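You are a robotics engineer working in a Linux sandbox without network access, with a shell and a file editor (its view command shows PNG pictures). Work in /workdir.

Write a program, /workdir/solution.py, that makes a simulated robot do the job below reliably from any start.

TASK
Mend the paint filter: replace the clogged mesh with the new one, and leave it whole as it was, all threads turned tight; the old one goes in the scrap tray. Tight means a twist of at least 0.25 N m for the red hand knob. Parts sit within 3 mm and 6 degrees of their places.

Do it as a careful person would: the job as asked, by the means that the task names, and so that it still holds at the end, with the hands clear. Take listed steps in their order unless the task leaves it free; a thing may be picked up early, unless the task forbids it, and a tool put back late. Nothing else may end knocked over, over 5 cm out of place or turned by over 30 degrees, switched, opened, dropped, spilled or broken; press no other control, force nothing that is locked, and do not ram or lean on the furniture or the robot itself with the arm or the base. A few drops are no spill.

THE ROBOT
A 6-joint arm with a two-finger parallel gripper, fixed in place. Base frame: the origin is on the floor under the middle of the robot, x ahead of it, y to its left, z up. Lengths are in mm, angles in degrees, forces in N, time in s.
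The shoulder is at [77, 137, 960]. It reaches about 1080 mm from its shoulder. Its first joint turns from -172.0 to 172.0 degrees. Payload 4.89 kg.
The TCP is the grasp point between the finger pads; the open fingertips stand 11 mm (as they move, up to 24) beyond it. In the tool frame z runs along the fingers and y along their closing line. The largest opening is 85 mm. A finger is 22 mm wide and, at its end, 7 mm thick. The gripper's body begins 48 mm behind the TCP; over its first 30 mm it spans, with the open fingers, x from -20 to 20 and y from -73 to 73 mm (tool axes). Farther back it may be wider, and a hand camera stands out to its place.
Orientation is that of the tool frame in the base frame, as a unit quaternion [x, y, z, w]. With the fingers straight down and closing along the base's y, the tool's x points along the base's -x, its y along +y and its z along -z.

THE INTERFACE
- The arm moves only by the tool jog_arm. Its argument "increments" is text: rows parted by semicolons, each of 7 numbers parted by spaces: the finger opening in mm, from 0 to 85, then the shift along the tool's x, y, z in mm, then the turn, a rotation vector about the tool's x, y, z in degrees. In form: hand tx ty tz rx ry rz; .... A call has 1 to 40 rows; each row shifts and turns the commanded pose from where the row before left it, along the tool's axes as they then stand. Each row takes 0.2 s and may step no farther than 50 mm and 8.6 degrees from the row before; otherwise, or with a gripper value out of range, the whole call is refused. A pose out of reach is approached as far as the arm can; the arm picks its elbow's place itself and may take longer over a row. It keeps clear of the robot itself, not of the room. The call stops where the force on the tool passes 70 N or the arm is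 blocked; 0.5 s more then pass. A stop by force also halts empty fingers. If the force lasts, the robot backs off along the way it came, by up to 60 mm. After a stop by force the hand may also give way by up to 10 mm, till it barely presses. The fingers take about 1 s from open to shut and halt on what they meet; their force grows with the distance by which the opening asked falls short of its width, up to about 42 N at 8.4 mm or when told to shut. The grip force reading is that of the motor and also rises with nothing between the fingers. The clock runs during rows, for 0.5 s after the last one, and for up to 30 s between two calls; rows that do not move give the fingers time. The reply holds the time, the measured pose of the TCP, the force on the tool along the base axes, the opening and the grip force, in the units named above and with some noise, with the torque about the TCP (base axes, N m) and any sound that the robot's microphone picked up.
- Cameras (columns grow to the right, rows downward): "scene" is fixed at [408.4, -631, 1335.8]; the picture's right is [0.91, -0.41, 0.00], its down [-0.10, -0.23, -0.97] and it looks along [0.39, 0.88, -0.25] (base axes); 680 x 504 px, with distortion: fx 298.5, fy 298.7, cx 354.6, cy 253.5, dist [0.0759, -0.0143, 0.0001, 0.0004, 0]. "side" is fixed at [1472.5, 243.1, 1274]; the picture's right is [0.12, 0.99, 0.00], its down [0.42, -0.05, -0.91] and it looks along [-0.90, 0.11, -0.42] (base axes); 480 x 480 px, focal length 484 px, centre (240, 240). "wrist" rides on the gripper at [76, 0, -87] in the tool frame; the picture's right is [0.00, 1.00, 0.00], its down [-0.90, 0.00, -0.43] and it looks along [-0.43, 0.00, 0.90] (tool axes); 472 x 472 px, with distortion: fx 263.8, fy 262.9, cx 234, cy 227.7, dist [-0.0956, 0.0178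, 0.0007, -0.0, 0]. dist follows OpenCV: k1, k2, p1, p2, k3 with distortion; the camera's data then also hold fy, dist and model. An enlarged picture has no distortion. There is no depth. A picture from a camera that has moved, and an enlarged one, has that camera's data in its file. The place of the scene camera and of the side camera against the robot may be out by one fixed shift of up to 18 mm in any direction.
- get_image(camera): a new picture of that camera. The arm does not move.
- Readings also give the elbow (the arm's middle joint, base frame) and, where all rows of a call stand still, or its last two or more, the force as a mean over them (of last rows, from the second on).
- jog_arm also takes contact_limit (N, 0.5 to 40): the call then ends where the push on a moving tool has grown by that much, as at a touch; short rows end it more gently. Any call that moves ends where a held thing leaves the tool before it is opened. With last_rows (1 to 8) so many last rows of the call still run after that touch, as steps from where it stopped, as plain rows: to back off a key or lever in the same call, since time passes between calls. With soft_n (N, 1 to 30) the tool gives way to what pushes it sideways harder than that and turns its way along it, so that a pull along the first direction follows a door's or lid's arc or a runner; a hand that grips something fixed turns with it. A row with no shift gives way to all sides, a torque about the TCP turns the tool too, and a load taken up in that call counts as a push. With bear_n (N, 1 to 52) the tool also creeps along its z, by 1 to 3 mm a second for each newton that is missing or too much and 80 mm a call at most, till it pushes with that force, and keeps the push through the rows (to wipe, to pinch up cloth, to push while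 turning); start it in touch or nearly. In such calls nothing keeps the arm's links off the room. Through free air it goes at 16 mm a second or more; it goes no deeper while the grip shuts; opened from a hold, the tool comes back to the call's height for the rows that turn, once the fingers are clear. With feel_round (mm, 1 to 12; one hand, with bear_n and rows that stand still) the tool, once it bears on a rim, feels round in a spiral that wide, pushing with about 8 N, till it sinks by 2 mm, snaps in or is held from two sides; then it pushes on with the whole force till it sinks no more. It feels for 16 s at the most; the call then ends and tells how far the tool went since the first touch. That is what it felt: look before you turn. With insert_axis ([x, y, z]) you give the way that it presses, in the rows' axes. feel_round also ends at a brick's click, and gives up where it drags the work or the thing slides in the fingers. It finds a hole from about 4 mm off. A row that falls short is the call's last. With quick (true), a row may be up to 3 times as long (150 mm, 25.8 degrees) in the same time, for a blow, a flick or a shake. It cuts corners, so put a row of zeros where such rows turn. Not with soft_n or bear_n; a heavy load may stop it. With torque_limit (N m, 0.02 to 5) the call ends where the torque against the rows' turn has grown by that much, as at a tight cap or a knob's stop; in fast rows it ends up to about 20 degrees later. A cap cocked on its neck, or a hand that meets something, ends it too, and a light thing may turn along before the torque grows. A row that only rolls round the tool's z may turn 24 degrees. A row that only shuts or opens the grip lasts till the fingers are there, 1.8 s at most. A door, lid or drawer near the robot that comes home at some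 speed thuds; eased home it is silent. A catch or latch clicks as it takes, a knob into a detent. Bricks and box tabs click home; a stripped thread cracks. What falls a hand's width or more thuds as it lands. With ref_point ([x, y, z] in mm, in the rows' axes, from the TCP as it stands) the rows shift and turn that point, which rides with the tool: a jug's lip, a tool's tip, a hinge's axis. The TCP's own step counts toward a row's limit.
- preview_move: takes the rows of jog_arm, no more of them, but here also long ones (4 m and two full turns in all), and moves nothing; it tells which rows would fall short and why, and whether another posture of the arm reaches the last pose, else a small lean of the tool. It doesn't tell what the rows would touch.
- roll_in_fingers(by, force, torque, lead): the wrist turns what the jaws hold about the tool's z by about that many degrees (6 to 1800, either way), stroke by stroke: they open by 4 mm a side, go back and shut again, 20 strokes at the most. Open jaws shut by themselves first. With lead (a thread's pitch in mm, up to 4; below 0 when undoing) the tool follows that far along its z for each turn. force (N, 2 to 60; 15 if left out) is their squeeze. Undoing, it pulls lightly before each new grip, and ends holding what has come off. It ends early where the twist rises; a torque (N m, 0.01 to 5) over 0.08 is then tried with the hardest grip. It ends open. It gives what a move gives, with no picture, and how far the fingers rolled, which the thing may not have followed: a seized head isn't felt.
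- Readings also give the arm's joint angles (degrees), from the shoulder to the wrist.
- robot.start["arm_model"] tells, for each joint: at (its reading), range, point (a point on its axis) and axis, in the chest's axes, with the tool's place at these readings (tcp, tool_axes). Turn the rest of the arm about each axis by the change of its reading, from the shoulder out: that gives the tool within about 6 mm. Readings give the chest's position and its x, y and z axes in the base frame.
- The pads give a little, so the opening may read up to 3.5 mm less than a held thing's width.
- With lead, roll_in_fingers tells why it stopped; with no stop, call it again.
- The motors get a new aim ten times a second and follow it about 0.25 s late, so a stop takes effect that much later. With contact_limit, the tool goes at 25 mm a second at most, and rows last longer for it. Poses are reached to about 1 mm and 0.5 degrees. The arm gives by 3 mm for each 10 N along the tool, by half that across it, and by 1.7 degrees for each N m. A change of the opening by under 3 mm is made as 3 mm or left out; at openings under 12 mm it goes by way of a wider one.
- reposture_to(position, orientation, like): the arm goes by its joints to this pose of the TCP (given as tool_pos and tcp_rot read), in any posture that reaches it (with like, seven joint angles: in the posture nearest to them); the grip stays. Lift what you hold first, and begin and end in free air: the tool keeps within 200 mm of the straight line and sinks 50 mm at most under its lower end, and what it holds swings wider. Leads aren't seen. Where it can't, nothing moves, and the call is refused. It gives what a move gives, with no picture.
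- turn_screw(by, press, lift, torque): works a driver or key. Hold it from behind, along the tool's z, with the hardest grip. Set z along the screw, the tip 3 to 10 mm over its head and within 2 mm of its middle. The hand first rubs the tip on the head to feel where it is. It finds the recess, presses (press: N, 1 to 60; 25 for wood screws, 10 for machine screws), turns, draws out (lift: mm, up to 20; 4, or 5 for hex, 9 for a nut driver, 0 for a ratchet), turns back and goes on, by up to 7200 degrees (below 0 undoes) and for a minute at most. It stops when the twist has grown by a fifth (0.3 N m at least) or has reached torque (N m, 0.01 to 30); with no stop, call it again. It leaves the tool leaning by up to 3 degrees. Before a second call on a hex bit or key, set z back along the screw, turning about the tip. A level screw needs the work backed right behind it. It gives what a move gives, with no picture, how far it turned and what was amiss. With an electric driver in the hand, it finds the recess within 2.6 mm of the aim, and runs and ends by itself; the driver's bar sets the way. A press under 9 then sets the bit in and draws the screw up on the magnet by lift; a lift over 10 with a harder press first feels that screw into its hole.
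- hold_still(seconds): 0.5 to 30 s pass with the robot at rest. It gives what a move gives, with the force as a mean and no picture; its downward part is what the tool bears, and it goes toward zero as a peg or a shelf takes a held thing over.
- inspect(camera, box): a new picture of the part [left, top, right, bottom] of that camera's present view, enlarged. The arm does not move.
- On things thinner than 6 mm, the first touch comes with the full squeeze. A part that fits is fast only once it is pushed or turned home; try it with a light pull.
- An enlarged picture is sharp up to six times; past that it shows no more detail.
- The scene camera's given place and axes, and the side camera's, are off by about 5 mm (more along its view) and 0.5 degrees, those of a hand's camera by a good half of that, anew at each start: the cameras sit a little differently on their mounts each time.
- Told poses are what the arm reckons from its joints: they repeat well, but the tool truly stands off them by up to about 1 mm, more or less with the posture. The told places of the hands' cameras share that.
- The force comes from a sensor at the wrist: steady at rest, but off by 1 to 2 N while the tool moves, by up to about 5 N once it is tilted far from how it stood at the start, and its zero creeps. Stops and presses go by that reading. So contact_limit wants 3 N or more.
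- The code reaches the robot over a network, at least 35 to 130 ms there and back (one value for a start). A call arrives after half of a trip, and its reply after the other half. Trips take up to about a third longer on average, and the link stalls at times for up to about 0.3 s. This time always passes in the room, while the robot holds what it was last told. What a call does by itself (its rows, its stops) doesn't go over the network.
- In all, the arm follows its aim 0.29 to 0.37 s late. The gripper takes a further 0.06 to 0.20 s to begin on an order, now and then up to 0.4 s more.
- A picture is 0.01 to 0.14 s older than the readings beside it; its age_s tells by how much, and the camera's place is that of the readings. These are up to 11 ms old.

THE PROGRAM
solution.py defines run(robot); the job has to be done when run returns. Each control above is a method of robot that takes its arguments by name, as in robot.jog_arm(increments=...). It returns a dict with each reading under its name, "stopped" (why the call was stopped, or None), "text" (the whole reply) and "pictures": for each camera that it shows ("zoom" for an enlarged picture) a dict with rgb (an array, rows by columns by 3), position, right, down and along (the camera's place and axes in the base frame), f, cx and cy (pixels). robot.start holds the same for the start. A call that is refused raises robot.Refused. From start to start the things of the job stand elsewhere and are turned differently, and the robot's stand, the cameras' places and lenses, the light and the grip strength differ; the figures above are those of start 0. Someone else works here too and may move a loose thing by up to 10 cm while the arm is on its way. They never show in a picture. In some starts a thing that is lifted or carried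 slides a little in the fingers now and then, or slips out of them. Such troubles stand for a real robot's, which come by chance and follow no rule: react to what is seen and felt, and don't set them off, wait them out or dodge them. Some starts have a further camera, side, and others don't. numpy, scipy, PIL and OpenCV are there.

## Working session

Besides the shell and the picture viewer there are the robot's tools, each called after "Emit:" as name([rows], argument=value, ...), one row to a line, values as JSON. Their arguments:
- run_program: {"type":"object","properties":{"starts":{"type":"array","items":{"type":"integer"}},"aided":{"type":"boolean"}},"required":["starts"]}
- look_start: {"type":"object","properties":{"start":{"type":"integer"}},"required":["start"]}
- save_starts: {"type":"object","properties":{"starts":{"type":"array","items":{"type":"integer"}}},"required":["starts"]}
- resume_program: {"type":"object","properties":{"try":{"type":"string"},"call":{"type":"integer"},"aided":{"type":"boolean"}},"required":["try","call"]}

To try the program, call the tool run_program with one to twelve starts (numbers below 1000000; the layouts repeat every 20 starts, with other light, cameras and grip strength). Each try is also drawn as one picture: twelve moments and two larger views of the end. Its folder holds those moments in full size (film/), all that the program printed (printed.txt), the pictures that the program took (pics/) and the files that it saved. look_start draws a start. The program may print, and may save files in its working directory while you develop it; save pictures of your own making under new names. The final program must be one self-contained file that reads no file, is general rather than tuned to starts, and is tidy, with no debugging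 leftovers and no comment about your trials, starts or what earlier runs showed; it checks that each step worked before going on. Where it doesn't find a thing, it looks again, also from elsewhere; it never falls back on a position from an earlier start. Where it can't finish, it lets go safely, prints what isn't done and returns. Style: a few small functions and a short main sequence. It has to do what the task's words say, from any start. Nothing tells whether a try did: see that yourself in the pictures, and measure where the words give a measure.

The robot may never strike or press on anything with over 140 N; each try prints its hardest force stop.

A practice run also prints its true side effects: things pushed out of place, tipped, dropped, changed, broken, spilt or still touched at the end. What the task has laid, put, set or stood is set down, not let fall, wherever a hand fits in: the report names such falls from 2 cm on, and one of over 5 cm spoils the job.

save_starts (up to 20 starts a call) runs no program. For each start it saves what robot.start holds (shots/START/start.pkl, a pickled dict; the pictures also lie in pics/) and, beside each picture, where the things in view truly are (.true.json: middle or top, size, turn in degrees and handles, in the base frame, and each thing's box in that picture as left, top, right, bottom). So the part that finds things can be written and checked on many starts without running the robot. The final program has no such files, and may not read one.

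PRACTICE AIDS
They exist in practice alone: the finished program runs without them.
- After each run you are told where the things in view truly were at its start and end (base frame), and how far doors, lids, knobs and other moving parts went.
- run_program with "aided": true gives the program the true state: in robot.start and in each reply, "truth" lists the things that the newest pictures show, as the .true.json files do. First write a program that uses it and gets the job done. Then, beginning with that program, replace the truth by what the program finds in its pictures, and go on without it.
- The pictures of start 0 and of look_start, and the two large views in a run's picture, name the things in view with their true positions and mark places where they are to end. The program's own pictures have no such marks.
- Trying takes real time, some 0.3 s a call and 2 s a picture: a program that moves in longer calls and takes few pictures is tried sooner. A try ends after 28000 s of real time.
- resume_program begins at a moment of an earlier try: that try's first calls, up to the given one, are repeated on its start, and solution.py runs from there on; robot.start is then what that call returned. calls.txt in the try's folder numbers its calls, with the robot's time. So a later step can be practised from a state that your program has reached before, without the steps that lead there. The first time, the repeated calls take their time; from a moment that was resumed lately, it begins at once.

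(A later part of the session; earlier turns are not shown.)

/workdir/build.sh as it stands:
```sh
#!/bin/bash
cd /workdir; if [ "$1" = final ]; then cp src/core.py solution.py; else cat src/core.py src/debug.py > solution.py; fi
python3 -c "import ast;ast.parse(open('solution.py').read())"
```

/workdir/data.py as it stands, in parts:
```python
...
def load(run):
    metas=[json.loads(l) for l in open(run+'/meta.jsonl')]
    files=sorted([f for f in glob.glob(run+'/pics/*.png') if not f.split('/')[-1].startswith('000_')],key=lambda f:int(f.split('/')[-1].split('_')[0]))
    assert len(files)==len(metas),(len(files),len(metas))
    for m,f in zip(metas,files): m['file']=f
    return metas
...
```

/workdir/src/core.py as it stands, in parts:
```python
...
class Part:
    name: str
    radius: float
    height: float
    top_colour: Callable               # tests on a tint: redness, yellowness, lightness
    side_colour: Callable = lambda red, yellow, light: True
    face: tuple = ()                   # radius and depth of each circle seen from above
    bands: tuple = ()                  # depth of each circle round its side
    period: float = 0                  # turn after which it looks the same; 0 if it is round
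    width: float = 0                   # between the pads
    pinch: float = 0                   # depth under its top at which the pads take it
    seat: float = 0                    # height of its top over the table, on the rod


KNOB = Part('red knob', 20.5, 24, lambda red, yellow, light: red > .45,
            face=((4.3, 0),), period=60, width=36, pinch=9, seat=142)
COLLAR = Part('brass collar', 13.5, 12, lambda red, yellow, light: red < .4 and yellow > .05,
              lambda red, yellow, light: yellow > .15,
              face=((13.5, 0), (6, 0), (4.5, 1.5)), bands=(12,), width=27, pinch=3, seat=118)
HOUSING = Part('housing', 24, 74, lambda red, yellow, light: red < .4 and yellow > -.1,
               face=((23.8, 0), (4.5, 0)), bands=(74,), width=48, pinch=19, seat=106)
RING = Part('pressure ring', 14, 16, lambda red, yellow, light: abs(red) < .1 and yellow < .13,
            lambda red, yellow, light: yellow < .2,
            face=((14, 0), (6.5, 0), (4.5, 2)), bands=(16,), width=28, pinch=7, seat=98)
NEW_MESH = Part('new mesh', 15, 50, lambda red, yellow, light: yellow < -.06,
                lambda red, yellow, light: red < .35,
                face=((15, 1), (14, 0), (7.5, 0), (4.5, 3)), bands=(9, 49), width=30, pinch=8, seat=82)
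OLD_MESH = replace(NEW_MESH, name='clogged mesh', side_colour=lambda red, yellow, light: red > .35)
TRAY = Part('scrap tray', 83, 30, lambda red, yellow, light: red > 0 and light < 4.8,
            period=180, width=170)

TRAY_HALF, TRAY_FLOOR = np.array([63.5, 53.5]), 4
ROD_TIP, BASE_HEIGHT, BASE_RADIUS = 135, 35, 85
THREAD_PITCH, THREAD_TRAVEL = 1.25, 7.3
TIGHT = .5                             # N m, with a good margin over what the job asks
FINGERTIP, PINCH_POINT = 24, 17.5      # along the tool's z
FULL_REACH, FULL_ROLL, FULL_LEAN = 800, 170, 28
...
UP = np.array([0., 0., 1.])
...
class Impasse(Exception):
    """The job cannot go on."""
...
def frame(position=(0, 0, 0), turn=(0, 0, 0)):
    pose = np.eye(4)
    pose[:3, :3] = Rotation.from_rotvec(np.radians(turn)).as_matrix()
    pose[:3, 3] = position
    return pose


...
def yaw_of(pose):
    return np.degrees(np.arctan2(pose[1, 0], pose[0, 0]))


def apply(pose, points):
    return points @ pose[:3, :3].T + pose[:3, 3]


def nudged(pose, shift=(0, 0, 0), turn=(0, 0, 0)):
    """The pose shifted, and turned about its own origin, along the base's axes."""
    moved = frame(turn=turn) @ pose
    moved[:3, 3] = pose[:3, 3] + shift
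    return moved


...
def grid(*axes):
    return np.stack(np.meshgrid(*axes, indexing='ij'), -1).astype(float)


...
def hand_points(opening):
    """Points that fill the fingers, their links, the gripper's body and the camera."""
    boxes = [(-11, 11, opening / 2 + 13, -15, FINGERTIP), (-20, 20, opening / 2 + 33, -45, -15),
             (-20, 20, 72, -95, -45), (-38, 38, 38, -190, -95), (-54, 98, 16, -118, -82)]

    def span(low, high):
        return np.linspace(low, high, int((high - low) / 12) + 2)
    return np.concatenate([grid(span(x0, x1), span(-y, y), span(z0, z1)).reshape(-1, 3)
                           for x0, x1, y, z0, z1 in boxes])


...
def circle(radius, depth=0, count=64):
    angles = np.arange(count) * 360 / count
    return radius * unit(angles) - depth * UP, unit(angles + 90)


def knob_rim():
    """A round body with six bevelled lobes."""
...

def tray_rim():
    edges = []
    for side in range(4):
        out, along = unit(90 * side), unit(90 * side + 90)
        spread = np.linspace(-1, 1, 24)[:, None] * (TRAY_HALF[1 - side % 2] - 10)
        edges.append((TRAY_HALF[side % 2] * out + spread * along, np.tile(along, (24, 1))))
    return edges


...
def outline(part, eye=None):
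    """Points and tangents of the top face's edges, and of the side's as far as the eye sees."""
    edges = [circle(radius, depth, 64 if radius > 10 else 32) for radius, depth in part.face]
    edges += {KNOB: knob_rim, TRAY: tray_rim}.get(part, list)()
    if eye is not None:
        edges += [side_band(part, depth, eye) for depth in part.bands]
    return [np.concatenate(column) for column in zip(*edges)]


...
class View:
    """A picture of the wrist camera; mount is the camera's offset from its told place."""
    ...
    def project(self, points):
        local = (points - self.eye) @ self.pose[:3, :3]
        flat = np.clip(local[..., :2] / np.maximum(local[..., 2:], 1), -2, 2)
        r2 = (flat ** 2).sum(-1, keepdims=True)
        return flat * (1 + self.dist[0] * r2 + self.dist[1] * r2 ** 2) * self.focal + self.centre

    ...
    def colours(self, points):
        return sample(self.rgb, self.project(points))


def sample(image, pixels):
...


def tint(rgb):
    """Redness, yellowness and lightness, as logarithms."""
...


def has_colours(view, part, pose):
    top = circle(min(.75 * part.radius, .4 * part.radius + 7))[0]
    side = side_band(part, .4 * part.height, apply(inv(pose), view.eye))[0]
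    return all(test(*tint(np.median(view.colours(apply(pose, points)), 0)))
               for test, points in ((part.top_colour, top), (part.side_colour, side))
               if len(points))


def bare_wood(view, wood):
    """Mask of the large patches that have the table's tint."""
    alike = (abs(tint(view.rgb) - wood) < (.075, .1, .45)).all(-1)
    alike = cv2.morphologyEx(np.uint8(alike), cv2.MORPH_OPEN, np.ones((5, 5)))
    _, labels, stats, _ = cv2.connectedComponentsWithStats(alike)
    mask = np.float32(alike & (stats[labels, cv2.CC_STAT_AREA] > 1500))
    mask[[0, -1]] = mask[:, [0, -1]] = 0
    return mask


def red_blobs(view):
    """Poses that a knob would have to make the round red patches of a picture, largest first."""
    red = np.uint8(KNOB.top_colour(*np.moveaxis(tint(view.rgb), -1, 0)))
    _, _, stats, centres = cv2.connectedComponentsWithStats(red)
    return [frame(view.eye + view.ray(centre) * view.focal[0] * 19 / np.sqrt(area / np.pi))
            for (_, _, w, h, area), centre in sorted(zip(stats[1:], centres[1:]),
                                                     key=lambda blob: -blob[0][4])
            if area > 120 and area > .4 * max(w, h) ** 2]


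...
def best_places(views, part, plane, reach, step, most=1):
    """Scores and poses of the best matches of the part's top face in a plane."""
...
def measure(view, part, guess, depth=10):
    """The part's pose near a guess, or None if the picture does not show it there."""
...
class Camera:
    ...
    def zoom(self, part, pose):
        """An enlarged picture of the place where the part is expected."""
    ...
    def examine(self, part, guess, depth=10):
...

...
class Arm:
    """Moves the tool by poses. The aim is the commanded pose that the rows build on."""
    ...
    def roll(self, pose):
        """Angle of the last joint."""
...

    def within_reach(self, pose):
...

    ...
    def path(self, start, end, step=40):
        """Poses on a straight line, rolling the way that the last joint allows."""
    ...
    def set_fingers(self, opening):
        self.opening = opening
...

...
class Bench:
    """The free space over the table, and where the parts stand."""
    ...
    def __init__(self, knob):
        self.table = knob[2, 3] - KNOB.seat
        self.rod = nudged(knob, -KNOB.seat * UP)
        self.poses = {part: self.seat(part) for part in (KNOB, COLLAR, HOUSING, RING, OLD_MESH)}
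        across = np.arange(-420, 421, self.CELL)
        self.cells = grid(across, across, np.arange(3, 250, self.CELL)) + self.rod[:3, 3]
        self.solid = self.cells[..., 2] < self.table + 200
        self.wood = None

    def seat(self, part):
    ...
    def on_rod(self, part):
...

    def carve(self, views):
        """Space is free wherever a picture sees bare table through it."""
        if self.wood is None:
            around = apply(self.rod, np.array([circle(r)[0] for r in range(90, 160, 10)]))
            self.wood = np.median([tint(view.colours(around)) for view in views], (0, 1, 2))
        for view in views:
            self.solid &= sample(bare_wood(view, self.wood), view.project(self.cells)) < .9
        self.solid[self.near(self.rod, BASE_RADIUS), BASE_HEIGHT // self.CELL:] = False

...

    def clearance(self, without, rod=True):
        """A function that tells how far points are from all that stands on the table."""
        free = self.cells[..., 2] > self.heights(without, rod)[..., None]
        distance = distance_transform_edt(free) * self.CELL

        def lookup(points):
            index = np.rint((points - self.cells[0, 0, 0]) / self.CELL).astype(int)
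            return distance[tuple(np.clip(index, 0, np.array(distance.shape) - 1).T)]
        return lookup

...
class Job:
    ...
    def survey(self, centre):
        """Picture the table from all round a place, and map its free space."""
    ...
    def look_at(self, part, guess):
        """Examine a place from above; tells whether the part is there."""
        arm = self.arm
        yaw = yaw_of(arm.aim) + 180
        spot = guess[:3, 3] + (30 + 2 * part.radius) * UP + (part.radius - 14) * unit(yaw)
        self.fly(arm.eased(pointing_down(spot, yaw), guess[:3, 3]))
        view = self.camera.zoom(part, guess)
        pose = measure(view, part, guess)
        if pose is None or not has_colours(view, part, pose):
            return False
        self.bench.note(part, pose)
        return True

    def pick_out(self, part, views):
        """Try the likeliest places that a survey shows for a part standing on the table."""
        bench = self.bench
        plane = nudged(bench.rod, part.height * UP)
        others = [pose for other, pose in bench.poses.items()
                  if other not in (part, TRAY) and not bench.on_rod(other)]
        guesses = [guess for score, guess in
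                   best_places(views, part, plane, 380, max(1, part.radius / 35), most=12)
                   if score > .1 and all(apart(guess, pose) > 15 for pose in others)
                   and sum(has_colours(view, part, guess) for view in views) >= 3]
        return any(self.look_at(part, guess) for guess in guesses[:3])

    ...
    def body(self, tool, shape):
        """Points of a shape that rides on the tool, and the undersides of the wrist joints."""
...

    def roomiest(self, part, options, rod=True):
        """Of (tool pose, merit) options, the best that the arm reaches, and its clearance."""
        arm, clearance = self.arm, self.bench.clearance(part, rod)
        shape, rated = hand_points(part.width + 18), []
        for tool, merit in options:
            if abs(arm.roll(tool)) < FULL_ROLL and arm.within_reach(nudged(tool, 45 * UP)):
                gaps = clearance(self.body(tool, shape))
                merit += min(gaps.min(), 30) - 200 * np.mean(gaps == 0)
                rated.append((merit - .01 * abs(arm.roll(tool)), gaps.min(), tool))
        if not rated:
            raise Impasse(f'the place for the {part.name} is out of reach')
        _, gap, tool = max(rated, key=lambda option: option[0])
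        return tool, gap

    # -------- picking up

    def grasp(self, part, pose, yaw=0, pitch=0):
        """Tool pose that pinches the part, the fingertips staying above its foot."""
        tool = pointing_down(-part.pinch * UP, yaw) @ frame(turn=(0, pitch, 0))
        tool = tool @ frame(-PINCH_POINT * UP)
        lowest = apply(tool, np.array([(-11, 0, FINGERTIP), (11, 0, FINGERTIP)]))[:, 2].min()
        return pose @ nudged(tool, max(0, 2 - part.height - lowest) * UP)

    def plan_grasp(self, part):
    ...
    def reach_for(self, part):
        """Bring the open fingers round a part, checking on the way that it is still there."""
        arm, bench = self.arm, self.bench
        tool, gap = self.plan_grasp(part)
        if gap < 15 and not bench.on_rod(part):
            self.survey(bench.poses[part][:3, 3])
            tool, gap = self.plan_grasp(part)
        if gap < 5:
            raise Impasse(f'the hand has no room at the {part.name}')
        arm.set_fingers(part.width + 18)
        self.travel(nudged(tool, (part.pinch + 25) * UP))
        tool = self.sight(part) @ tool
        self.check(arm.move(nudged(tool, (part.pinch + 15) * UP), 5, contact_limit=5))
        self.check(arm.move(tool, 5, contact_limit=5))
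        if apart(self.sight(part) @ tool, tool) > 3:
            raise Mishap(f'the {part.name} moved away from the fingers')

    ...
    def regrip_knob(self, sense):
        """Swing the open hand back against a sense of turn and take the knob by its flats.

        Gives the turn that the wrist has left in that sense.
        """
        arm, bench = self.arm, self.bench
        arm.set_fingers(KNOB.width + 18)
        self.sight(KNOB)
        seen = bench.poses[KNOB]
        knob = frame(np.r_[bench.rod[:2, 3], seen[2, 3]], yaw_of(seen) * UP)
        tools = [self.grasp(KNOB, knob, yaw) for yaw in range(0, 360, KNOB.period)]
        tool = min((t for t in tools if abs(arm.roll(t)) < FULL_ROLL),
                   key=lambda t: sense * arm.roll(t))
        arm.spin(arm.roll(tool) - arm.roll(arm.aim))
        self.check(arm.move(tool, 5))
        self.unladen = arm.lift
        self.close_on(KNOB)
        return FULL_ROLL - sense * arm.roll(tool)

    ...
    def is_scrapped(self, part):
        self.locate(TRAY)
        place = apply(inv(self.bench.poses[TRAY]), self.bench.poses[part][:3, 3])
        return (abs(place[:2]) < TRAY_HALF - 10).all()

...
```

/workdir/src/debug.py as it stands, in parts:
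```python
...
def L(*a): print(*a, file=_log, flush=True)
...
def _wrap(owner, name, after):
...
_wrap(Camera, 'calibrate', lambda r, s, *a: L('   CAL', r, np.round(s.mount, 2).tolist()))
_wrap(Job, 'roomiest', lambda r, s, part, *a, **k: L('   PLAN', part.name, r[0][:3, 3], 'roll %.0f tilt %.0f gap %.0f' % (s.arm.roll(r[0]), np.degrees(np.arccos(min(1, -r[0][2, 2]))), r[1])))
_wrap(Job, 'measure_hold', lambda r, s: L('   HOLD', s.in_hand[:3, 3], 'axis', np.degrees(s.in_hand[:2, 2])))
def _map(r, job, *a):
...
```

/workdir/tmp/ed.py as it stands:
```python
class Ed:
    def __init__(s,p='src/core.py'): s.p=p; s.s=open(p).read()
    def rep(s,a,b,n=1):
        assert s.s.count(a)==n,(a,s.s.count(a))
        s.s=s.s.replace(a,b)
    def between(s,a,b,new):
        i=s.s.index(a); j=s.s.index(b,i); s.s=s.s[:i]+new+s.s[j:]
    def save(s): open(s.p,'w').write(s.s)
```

View /workdir/tmp/m.png

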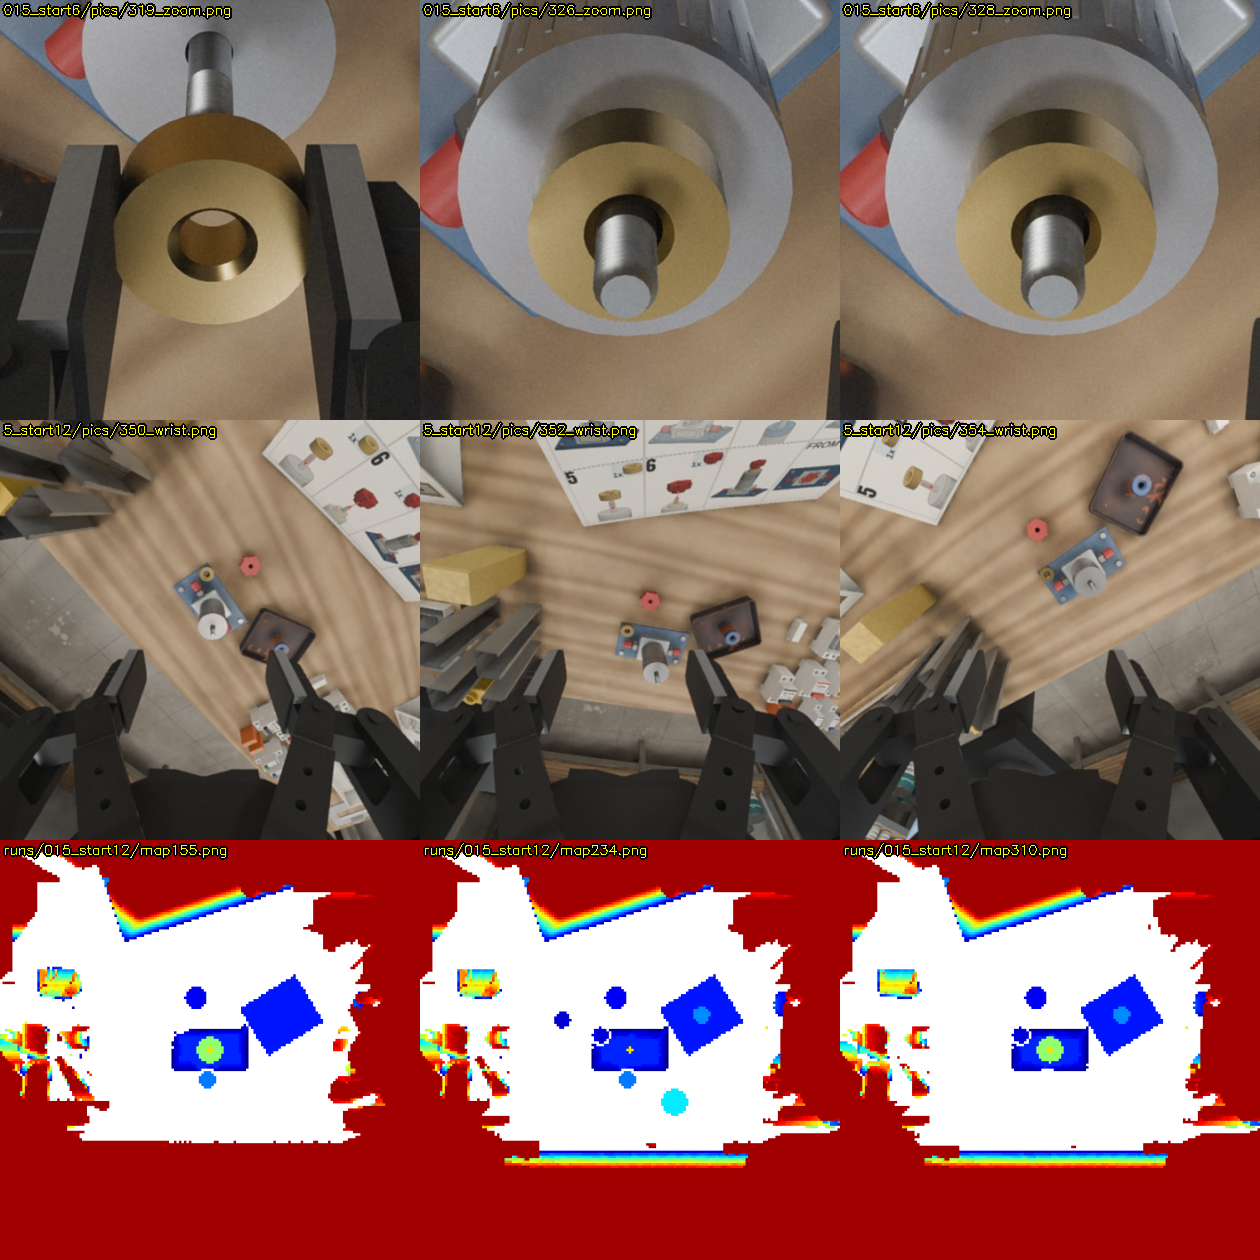

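```bash
cd /workdir && grep CAL runs/015_start12/log.txt; cat > tmp/lib.py <<'EOF'
import sys,json,re,glob,numpy as np,cv2
sys.path.insert(0,'/workdir/src'); import core as c
from PIL import Image
np.set_printoptions(precision=2,suppress=True,linewidth=170)
def cal(run):
    l=[l for l in open(run+'/log.txt') if 'CAL' in l][0]
    a,b=re.findall(r'\[(.*?)\]',l); return np.array(a.split(),float),np.array(eval('['+b+']'))
def view(f,mount):
    j=json.load(open(f[:-4]+'.json')); j=j.get('camera',j) if 'position' not in j else j
    j['rgb']=np.array(Image.open(f).convert('RGB')); return c.View(j,mount)
def rect(v,centre,half,step,yaw=0):
    a=np.arange(-half,half+step/2,step)
    pts=c.apply(c.frame(centre,yaw*c.UP),c.grid(a,a,[0])[:,:,0])
    return np.uint8(np.clip(v.colours(pts),0,255)).transpose(1,0,2)[::-1].copy()
EOF
python3 - <<'EOF'
import sys; sys.path.insert(0,'/workdir/tmp')
from lib import *
run='runs/015_start12'; top,m=cal(run)
fs=sorted(glob.glob(run+'/pics/*_wrist.png'))
print([f[-13:-10] for f in fs])
zs=sorted(glob.glob(run+'/pics/*_zoom.png')); print([f[-12:-9] for f in zs])
vs=[view(f,m) for f in fs[-8:]]
out=[]
for h in (6,13,22,32):
    im=np.uint8(np.median([rect(v,top+[0,0,-142+h],90,.3) for v in vs],0))
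    for k in range(-80,81,20):
        p=int((k+90)/.3); im[p,::4]=255; im[::4,p]=255
    out.append(im)
Image.fromarray(np.vstack([np.hstack(out[:2]),np.hstack(out[2:])])).save('tmp/m.png')
EOF
```

```text
   CAL [511.4 374.8 876.8] [1.32, 1.85, -0.84, -0.0, 0.0, -0.06]
['000', '001', '004', '033', '035', '038', '040', '043', '045', '048', '050', '171', '174', '176', '178', '180', '182', '185', '187', '258', '260', '262', '264', '267', '269', '271', '273', '339', '341', '344', '346', '348', '350', '352', '354']
['005', '008', '010', '012', '015', '017', '020', '023', '053', '055', '061', '065', '067', '076', '085', '094', '102', '111', '121', '132', '142', '146', '152', '157', '160', '163', '169', '189', '194', '197', '200', '204', '210', '215', '218', '221', '224', '231', '235', '238', '242', '244', '247', '253', '256', '278', '281', '284', '287', '295', '299', '302', '305', '308', '316', '320', '323', '326', '330', '337']
```

View /workdir/tmp/m.png

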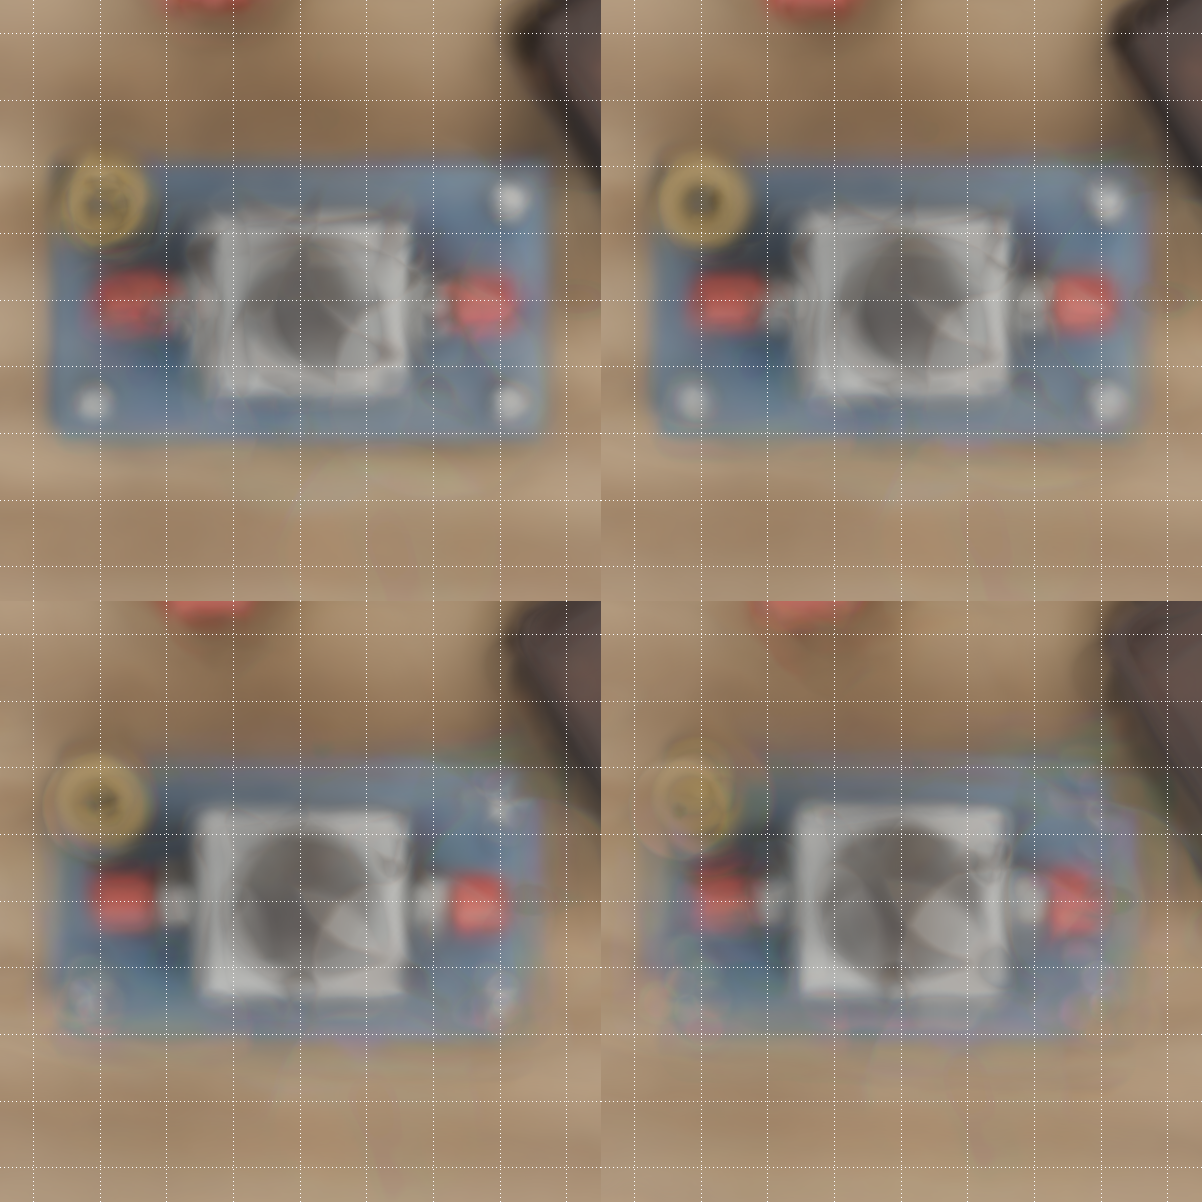

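```bash
cd /workdir && python3 - <<'EOF'
import sys; sys.path.insert(0,'tmp')
from ed import Ed
e=Ed()
e.rep('''    top_colour: Callable               # tests on a tint: redness, yellowness, lightness
    side_colour: Callable = lambda red, yellow, light: True
''','''    colour: Callable = None            # test on its top's tint: redness, yellowness, lightness
''')
e.rep('''    period: float = 0 ''','''    half: tuple = ()                   # half its length and breadth, if it is a rectangle
    period: float = 0 ''')
e.rep('''    seat: float = 0                    # height of its top over the table, on the rod
''','''    seat: float = 0                    # height of its top over the table, on the rod

    @property
    def opening(self):
        return 2 * self.radius + 12
''')
e.between("KNOB = Part(","THREAD_PITCH, THREAD_TRAVEL",'''KNOB = Part('red knob', 20.5, 24, lambda red, yellow, light: red > .45,
            face=((4.3, 0),), period=60, width=36, pinch=9, seat=142)
COLLAR = Part('brass collar', 13.5, 12, lambda red, yellow, light: red < .4 and yellow > .05,
              face=((13.5, 0), (6, 0), (4.5, 1.5)), bands=(12,), width=27, pinch=3, seat=118)
HOUSING = Part('housing', 24, 74, lambda red, yellow, light: red < .4 and yellow > -.1,
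               face=((23.8, 0), (4.5, 0)), bands=(74,), width=48, pinch=19, seat=106)
RING = Part('pressure ring', 14, 16, lambda red, yellow, light: abs(red) < .1 and yellow < .13,
            face=((14, 0), (6.5, 0), (4.5, 2)), bands=(16,), width=28, pinch=7, seat=98)
NEW_MESH = Part('new mesh', 15, 50, lambda red, yellow, light: yellow < -.06,
                face=((15, 1), (14, 0), (7.5, 0), (4.5, 3)), bands=(9, 49), width=30, pinch=8, seat=82)
OLD_MESH = replace(NEW_MESH, name='clogged mesh')
TRAY = Part('scrap tray', 83, 30, lambda red, yellow, light: red > 0 and light < 4.8,
            half=(63.5, 53.5), period=180, width=170)
PLATE = Part('base plate', 86, 6, half=(75, 42), period=180)

BASE_BLOCKS = ((32, 29), 32), ((63, 10), 30)    # on the plate: half sizes and height
ROD_TIP, TRAY_FLOOR = 135, 4
''')
e.between("    boxes = [(-11, 11","\n    def span",'''    boxes = [(-11, 11, opening / 2 + 8, 12, FINGERTIP), (-11, 11, opening / 2 + 13, -15, 0),
             (-20, 20, opening / 2 + 33, -45, -15), (-20, 20, 72, -95, -45),
             (-38, 38, 38, -190, -95), (-54, 98, 16, -118, -82)]
''')
e.rep("def tray_rim():","def box_rim(half):")
e.rep("(TRAY_HALF[1 - side % 2] - 10)","(half[1 - side % 2] - 10)")
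e.rep("edges.append((TRAY_HALF[side % 2]","edges.append((half[side % 2]")
e.rep("    edges += {KNOB: knob_rim, TRAY: tray_rim}.get(part, list)()\n","    edges += knob_rim() if part is KNOB else box_rim(part.half) if part.half else []\n")
e.between("def has_colours","def bare_wood",'''def has_colour(view, part, pose):
    top = circle(min(.75 * part.radius, .4 * part.radius + 7))[0]
    return part.colour(*tint(np.median(view.colours(apply(pose, top)), 0)))


''')
e.rep("KNOB.top_colour","KNOB.colour")
e.rep("sum(has_colours(","sum(has_colour(")
e.rep('''        view = self.camera.zoom(part, guess)
        pose = measure(view, part, guess)
        if pose is None or not has_colours(view, part, pose):
            return False
        self.bench.note(part, pose)
        return True
''','''        pose = self.camera.examine(part, guess)
        if pose is not None:
            self.bench.note(part, pose)
        return pose is not None
''')
e.rep("        self.wood = None\n","        self.wood = self.plate = None\n")
e.between("    def carve(self","    def clearance(self",'''    def learn(self, views):
        """Take the table's tint, and the way the filter's base is turned, from pictures."""
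        around = apply(self.rod, np.array([circle(r)[0] for r in range(90, 160, 10)]))
        self.wood = np.median([tint(view.colours(around)) for view in views], (0, 1, 2))
        self.plate = best_places(views, PLATE, nudged(self.rod, PLATE.height * UP), 2, 2)[0][1]
        self.solid[self.near(self.rod, PLATE.radius), 7:] = False
        self.solid[self.inside(self.plate, np.add(PLATE.half, 8))] = False

    def carve(self, views):
        """Space is free wherever a picture sees bare table through it."""
        if self.wood is None:
            self.learn(views)
        for view in views:
            self.solid &= sample(bare_wood(view, self.wood), view.project(self.cells)) < .9

    def near(self, pose, radius):
        return norm(self.cells[:, :, 0, :2] - pose[:2, 3], axis=2) < radius

    def inside(self, pose, half):
        return (abs(apply(inv(pose), self.cells[:, :, 0])[..., :2]) < half).all(2)

    def footprint(self, part, margin):
        if part.half:
            return self.inside(self.poses[part], np.add(part.half, margin))
        return self.near(self.poses[part], part.radius + margin)

    def note(self, part, pose):
        """From now on the part counts by its own shape, not as an unknown lump."""
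        if part is TRAY:
            pose = frame(np.r_[pose[:2, 3], self.table + TRAY.height], yaw_of(pose) * UP)
        self.poses[part] = pose
        if not self.on_rod(part):
            self.solid[self.footprint(part, 8)] = False

    def heights(self, without, rod=True):
        heights = np.where(self.solid, self.cells[..., 2], self.table).max(2)
        shapes = [(self.footprint(part, 2), pose[2, 3]) for part, pose in self.poses.items()
                  if part is not without and (rod or not self.on_rod(part))]
        shapes += [(self.near(self.rod, 6), self.table + ROD_TIP)] * rod
        if self.plate is not None:
            shapes += [(self.inside(self.plate, half), self.table + top)
                       for half, top in ((PLATE.half, PLATE.height), *BASE_BLOCKS)]
        for footprint, top in shapes:
            heights[footprint] = np.maximum(heights[footprint], top)
        return heights

''')
e.rep("hand_points(part.width + 18)","hand_points(part.opening)")
e.rep("arm.set_fingers(part.width + 18)","arm.set_fingers(part.opening)",2)
e.rep("arm.set_fingers(KNOB.width + 18)","arm.set_fingers(KNOB.opening)")
e.rep("TRAY_HALF - 10","np.subtract(TRAY.half, 10)")
e.save()
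e=Ed('src/debug.py')
e.rep("_wrap(Job, 'measure_hold'","_wrap(Bench, 'learn', lambda r, s, *a: L('   PLATE', yaw_of(s.plate)))\n_wrap(Job, 'measure_hold'")
e.save()
EOF
./build.sh; grep -n "BASE_\|TRAY_HALF\|+ 18" src/core.py
cat > tmp/t7.py <<'EOF'
import sys; sys.path.insert(0,'/workdir/tmp')
from lib import *
import pickle
class R: pass
for s in (12,):
    run=f'runs/015_start{s}'; top,m=cal(run)
    fs=sorted(glob.glob(run+'/pics/*_wrist.png'))
    j=object.__new__(c.Job); r=R(); r.start=pickle.load(open(f'shots/{s}/start.pkl','rb')); j.arm=c.Arm(r)
    b=j.bench=c.Bench(c.frame(top)); b.carve([view(f,m) for f in fs[3:11]]); print(c.yaw_of(b.plate),b.plate[:3,3])
    b.carve([view(f,m) for f in fs[-8:]])
    b.poses[c.KNOB]=c.frame((483,479,759))
    for xy in ((451.9,404.6),(451,345),(465,400),(480,420),(511,420),(560,400),(585,375)):
        b.note(c.COLLAR,c.frame((*xy,753)))
        tool,gap=j.plan_grasp(c.COLLAR); print(xy,tool[:3,3],tool[:3,2],'closing',tool[:3,1],gap)
for run in glob.glob('runs/015_*')+['runs/014_start15']:
    top,m=cal(run); fs=sorted(glob.glob(run+'/pics/*_wrist.png'))
    vs=[view(f,m) for f in fs[3:11]]
    sc,p=c.best_places(vs,c.PLATE,c.frame(top-[0,0,136]),2,2)[0]; print(run,round(sc,2),round(c.yaw_of(p),1),p[:2,3]-top[:2])
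EOF
python3 tmp/t7.py
```

```text
53:BASE_BLOCKS = ((32, 29), 32), ((63, 10), 30)    # on the plate: half sizes and height
539:                       for half, top in ((PLATE.half, PLATE.height), *BASE_BLOCKS)]
638:        yaw = yaw_of(arm.aim) + 180
877:            arm.set_fingers(min(arm.width + 18, 85))
0.6976744186047199 [511.4 374.8 740.8]
(451.9, 404.6) [451.9 404.6 767.5] [ 0. -0. -1.] closing [0.5  0.87 0.  ] 5.0
(451, 345) [451.  345.  767.5] [ 0.  0. -1.] closing [-0.71  0.71  0.  ] 5.0
(465, 400) [465.  400.  767.5] [ 0. -0. -1.] closing [0.71 0.71 0.  ] 0.0
(480, 420) [480.  420.  767.5] [ 0. -0. -1.] closing [0.71 0.71 0.  ] 5.0
(511, 420) [511.   427.12 769.4 ] [-0.   -0.41 -0.91] closing [-1.  0.  0.] 10.0
(560, 400) [560.  400.  767.5] [ 0.  0. -1.] closing [-0.71  0.71  0.  ] 0.0
(585, 375) [585.  375.  767.5] [ 0.  0. -1.] closing [-0.5   0.87  0.  ] 0.0
runs/015_start12 0.43 0.7 [0. 0.]
runs/015_start11 0.44 0.7 [0. 0.]
runs/015_start6 0.45 -1.0 [0. 0.]
runs/015_start13 0.46 0.7 [0. 0.]
runs/015_start5 0.45 0.7 [0. 0.]
runs/015_start2 0.44 -1.0 [0. 0.]
runs/015_start9 0.46 -1.0 [0. 0.]
runs/015_start14 0.43 0.7 [0. 0.]
runs/015_start1 0.46 -1.0 [0. 0.]
runs/015_start10 0.46 0.7 [0. 0.]
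runs/015_start16 0.46 -1.0 [0. 0.]
runs/015_start18 0.45 0.7 [0. 0.]
runs/014_start15 0.45 -44.7 [0. 0.]
```

```bash
cd /workdir && python3 - <<'EOF'
import sys; sys.path.insert(0,'tmp')
from ed import Ed
e=Ed()
e.between("    def roomiest(self","    # -------- picking up",'''    def roomiest(self, part, options, rod=True):
        """Of (tool pose, merit) options, the best that the arm reaches, and the hand's gaps there."""
        arm, clearance = self.arm, self.bench.clearance(part, rod)
        shape, rated = hand_points(part.opening), []
        for tool, merit in options:
            if abs(arm.roll(tool)) < FULL_ROLL and arm.within_reach(nudged(tool, 45 * UP)):
                gaps = clearance(self.body(tool, shape))
                merit += min(gaps.min(), 30) - 3 * np.sum(gaps == 0) - .3 * np.sum(gaps < 8)
                rated.append((merit - .01 * abs(arm.roll(tool)), tool, gaps))
        if not rated:
            raise Impasse(f'the place for the {part.name} is out of reach')
        return max(rated, key=lambda option: option[0])[1:]

''')
e.rep('''        tool, gap = self.plan_grasp(part)
        if gap < 15 and not bench.on_rod(part):
            self.survey(bench.poses[part][:3, 3])
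            tool, gap = self.plan_grasp(part)
        if gap < 5:
''','''        tool, gaps = self.plan_grasp(part)
        if gaps.min() < 15 and not bench.on_rod(part):
            self.survey(bench.poses[part][:3, 3])
            tool, gaps = self.plan_grasp(part)
        if np.sum(gaps == 0) > 12:
''')
e.save()
e=Ed('src/debug.py')
e.rep("r[0][2, 2]))), r[1]))","r[0][2, 2]))), r[1].min()), 'inside', np.sum(r[1] == 0))")
e.save()
EOF
./build.sh; sed -i "s/tool\[:3,1\],gap)/tool[:3,1],gap.min(),(gap==0).sum())/; /^for run in/,\$d" tmp/t7.py; python3 tmp/t7.py
```

```text
0.6976744186047199 [511.4 374.8 740.8]
(451.9, 404.6) [451.9 404.6 767.5] [-0.  0. -1.] closing [-0.87 -0.5   0.  ] 5.0 0
(451, 345) [451.  345.  767.5] [ 0.  0. -1.] closing [-0.87  0.5   0.  ] 5.0 0
(465, 400) [463.18 403.15 768.76] [ 0.1  -0.18 -0.98] closing [0.87 0.5  0.  ] 0.0 4
(480, 420) [480.   427.12 769.4 ] [-0.   -0.41 -0.91] closing [-1.  0.  0.] 10.0 0
(511, 420) [511.   427.12 769.4 ] [-0.   -0.41 -0.91] closing [-1.  0.  0.] 10.0 0
(560, 400) [560.  400.  767.5] [ 0.  0. -1.] closing [-0.71  0.71  0.  ] 0.0 9
(585, 375) [585.  375.  767.5] [ 0.  0. -1.] closing [-0.5   0.87  0.  ] 0.0 6
```

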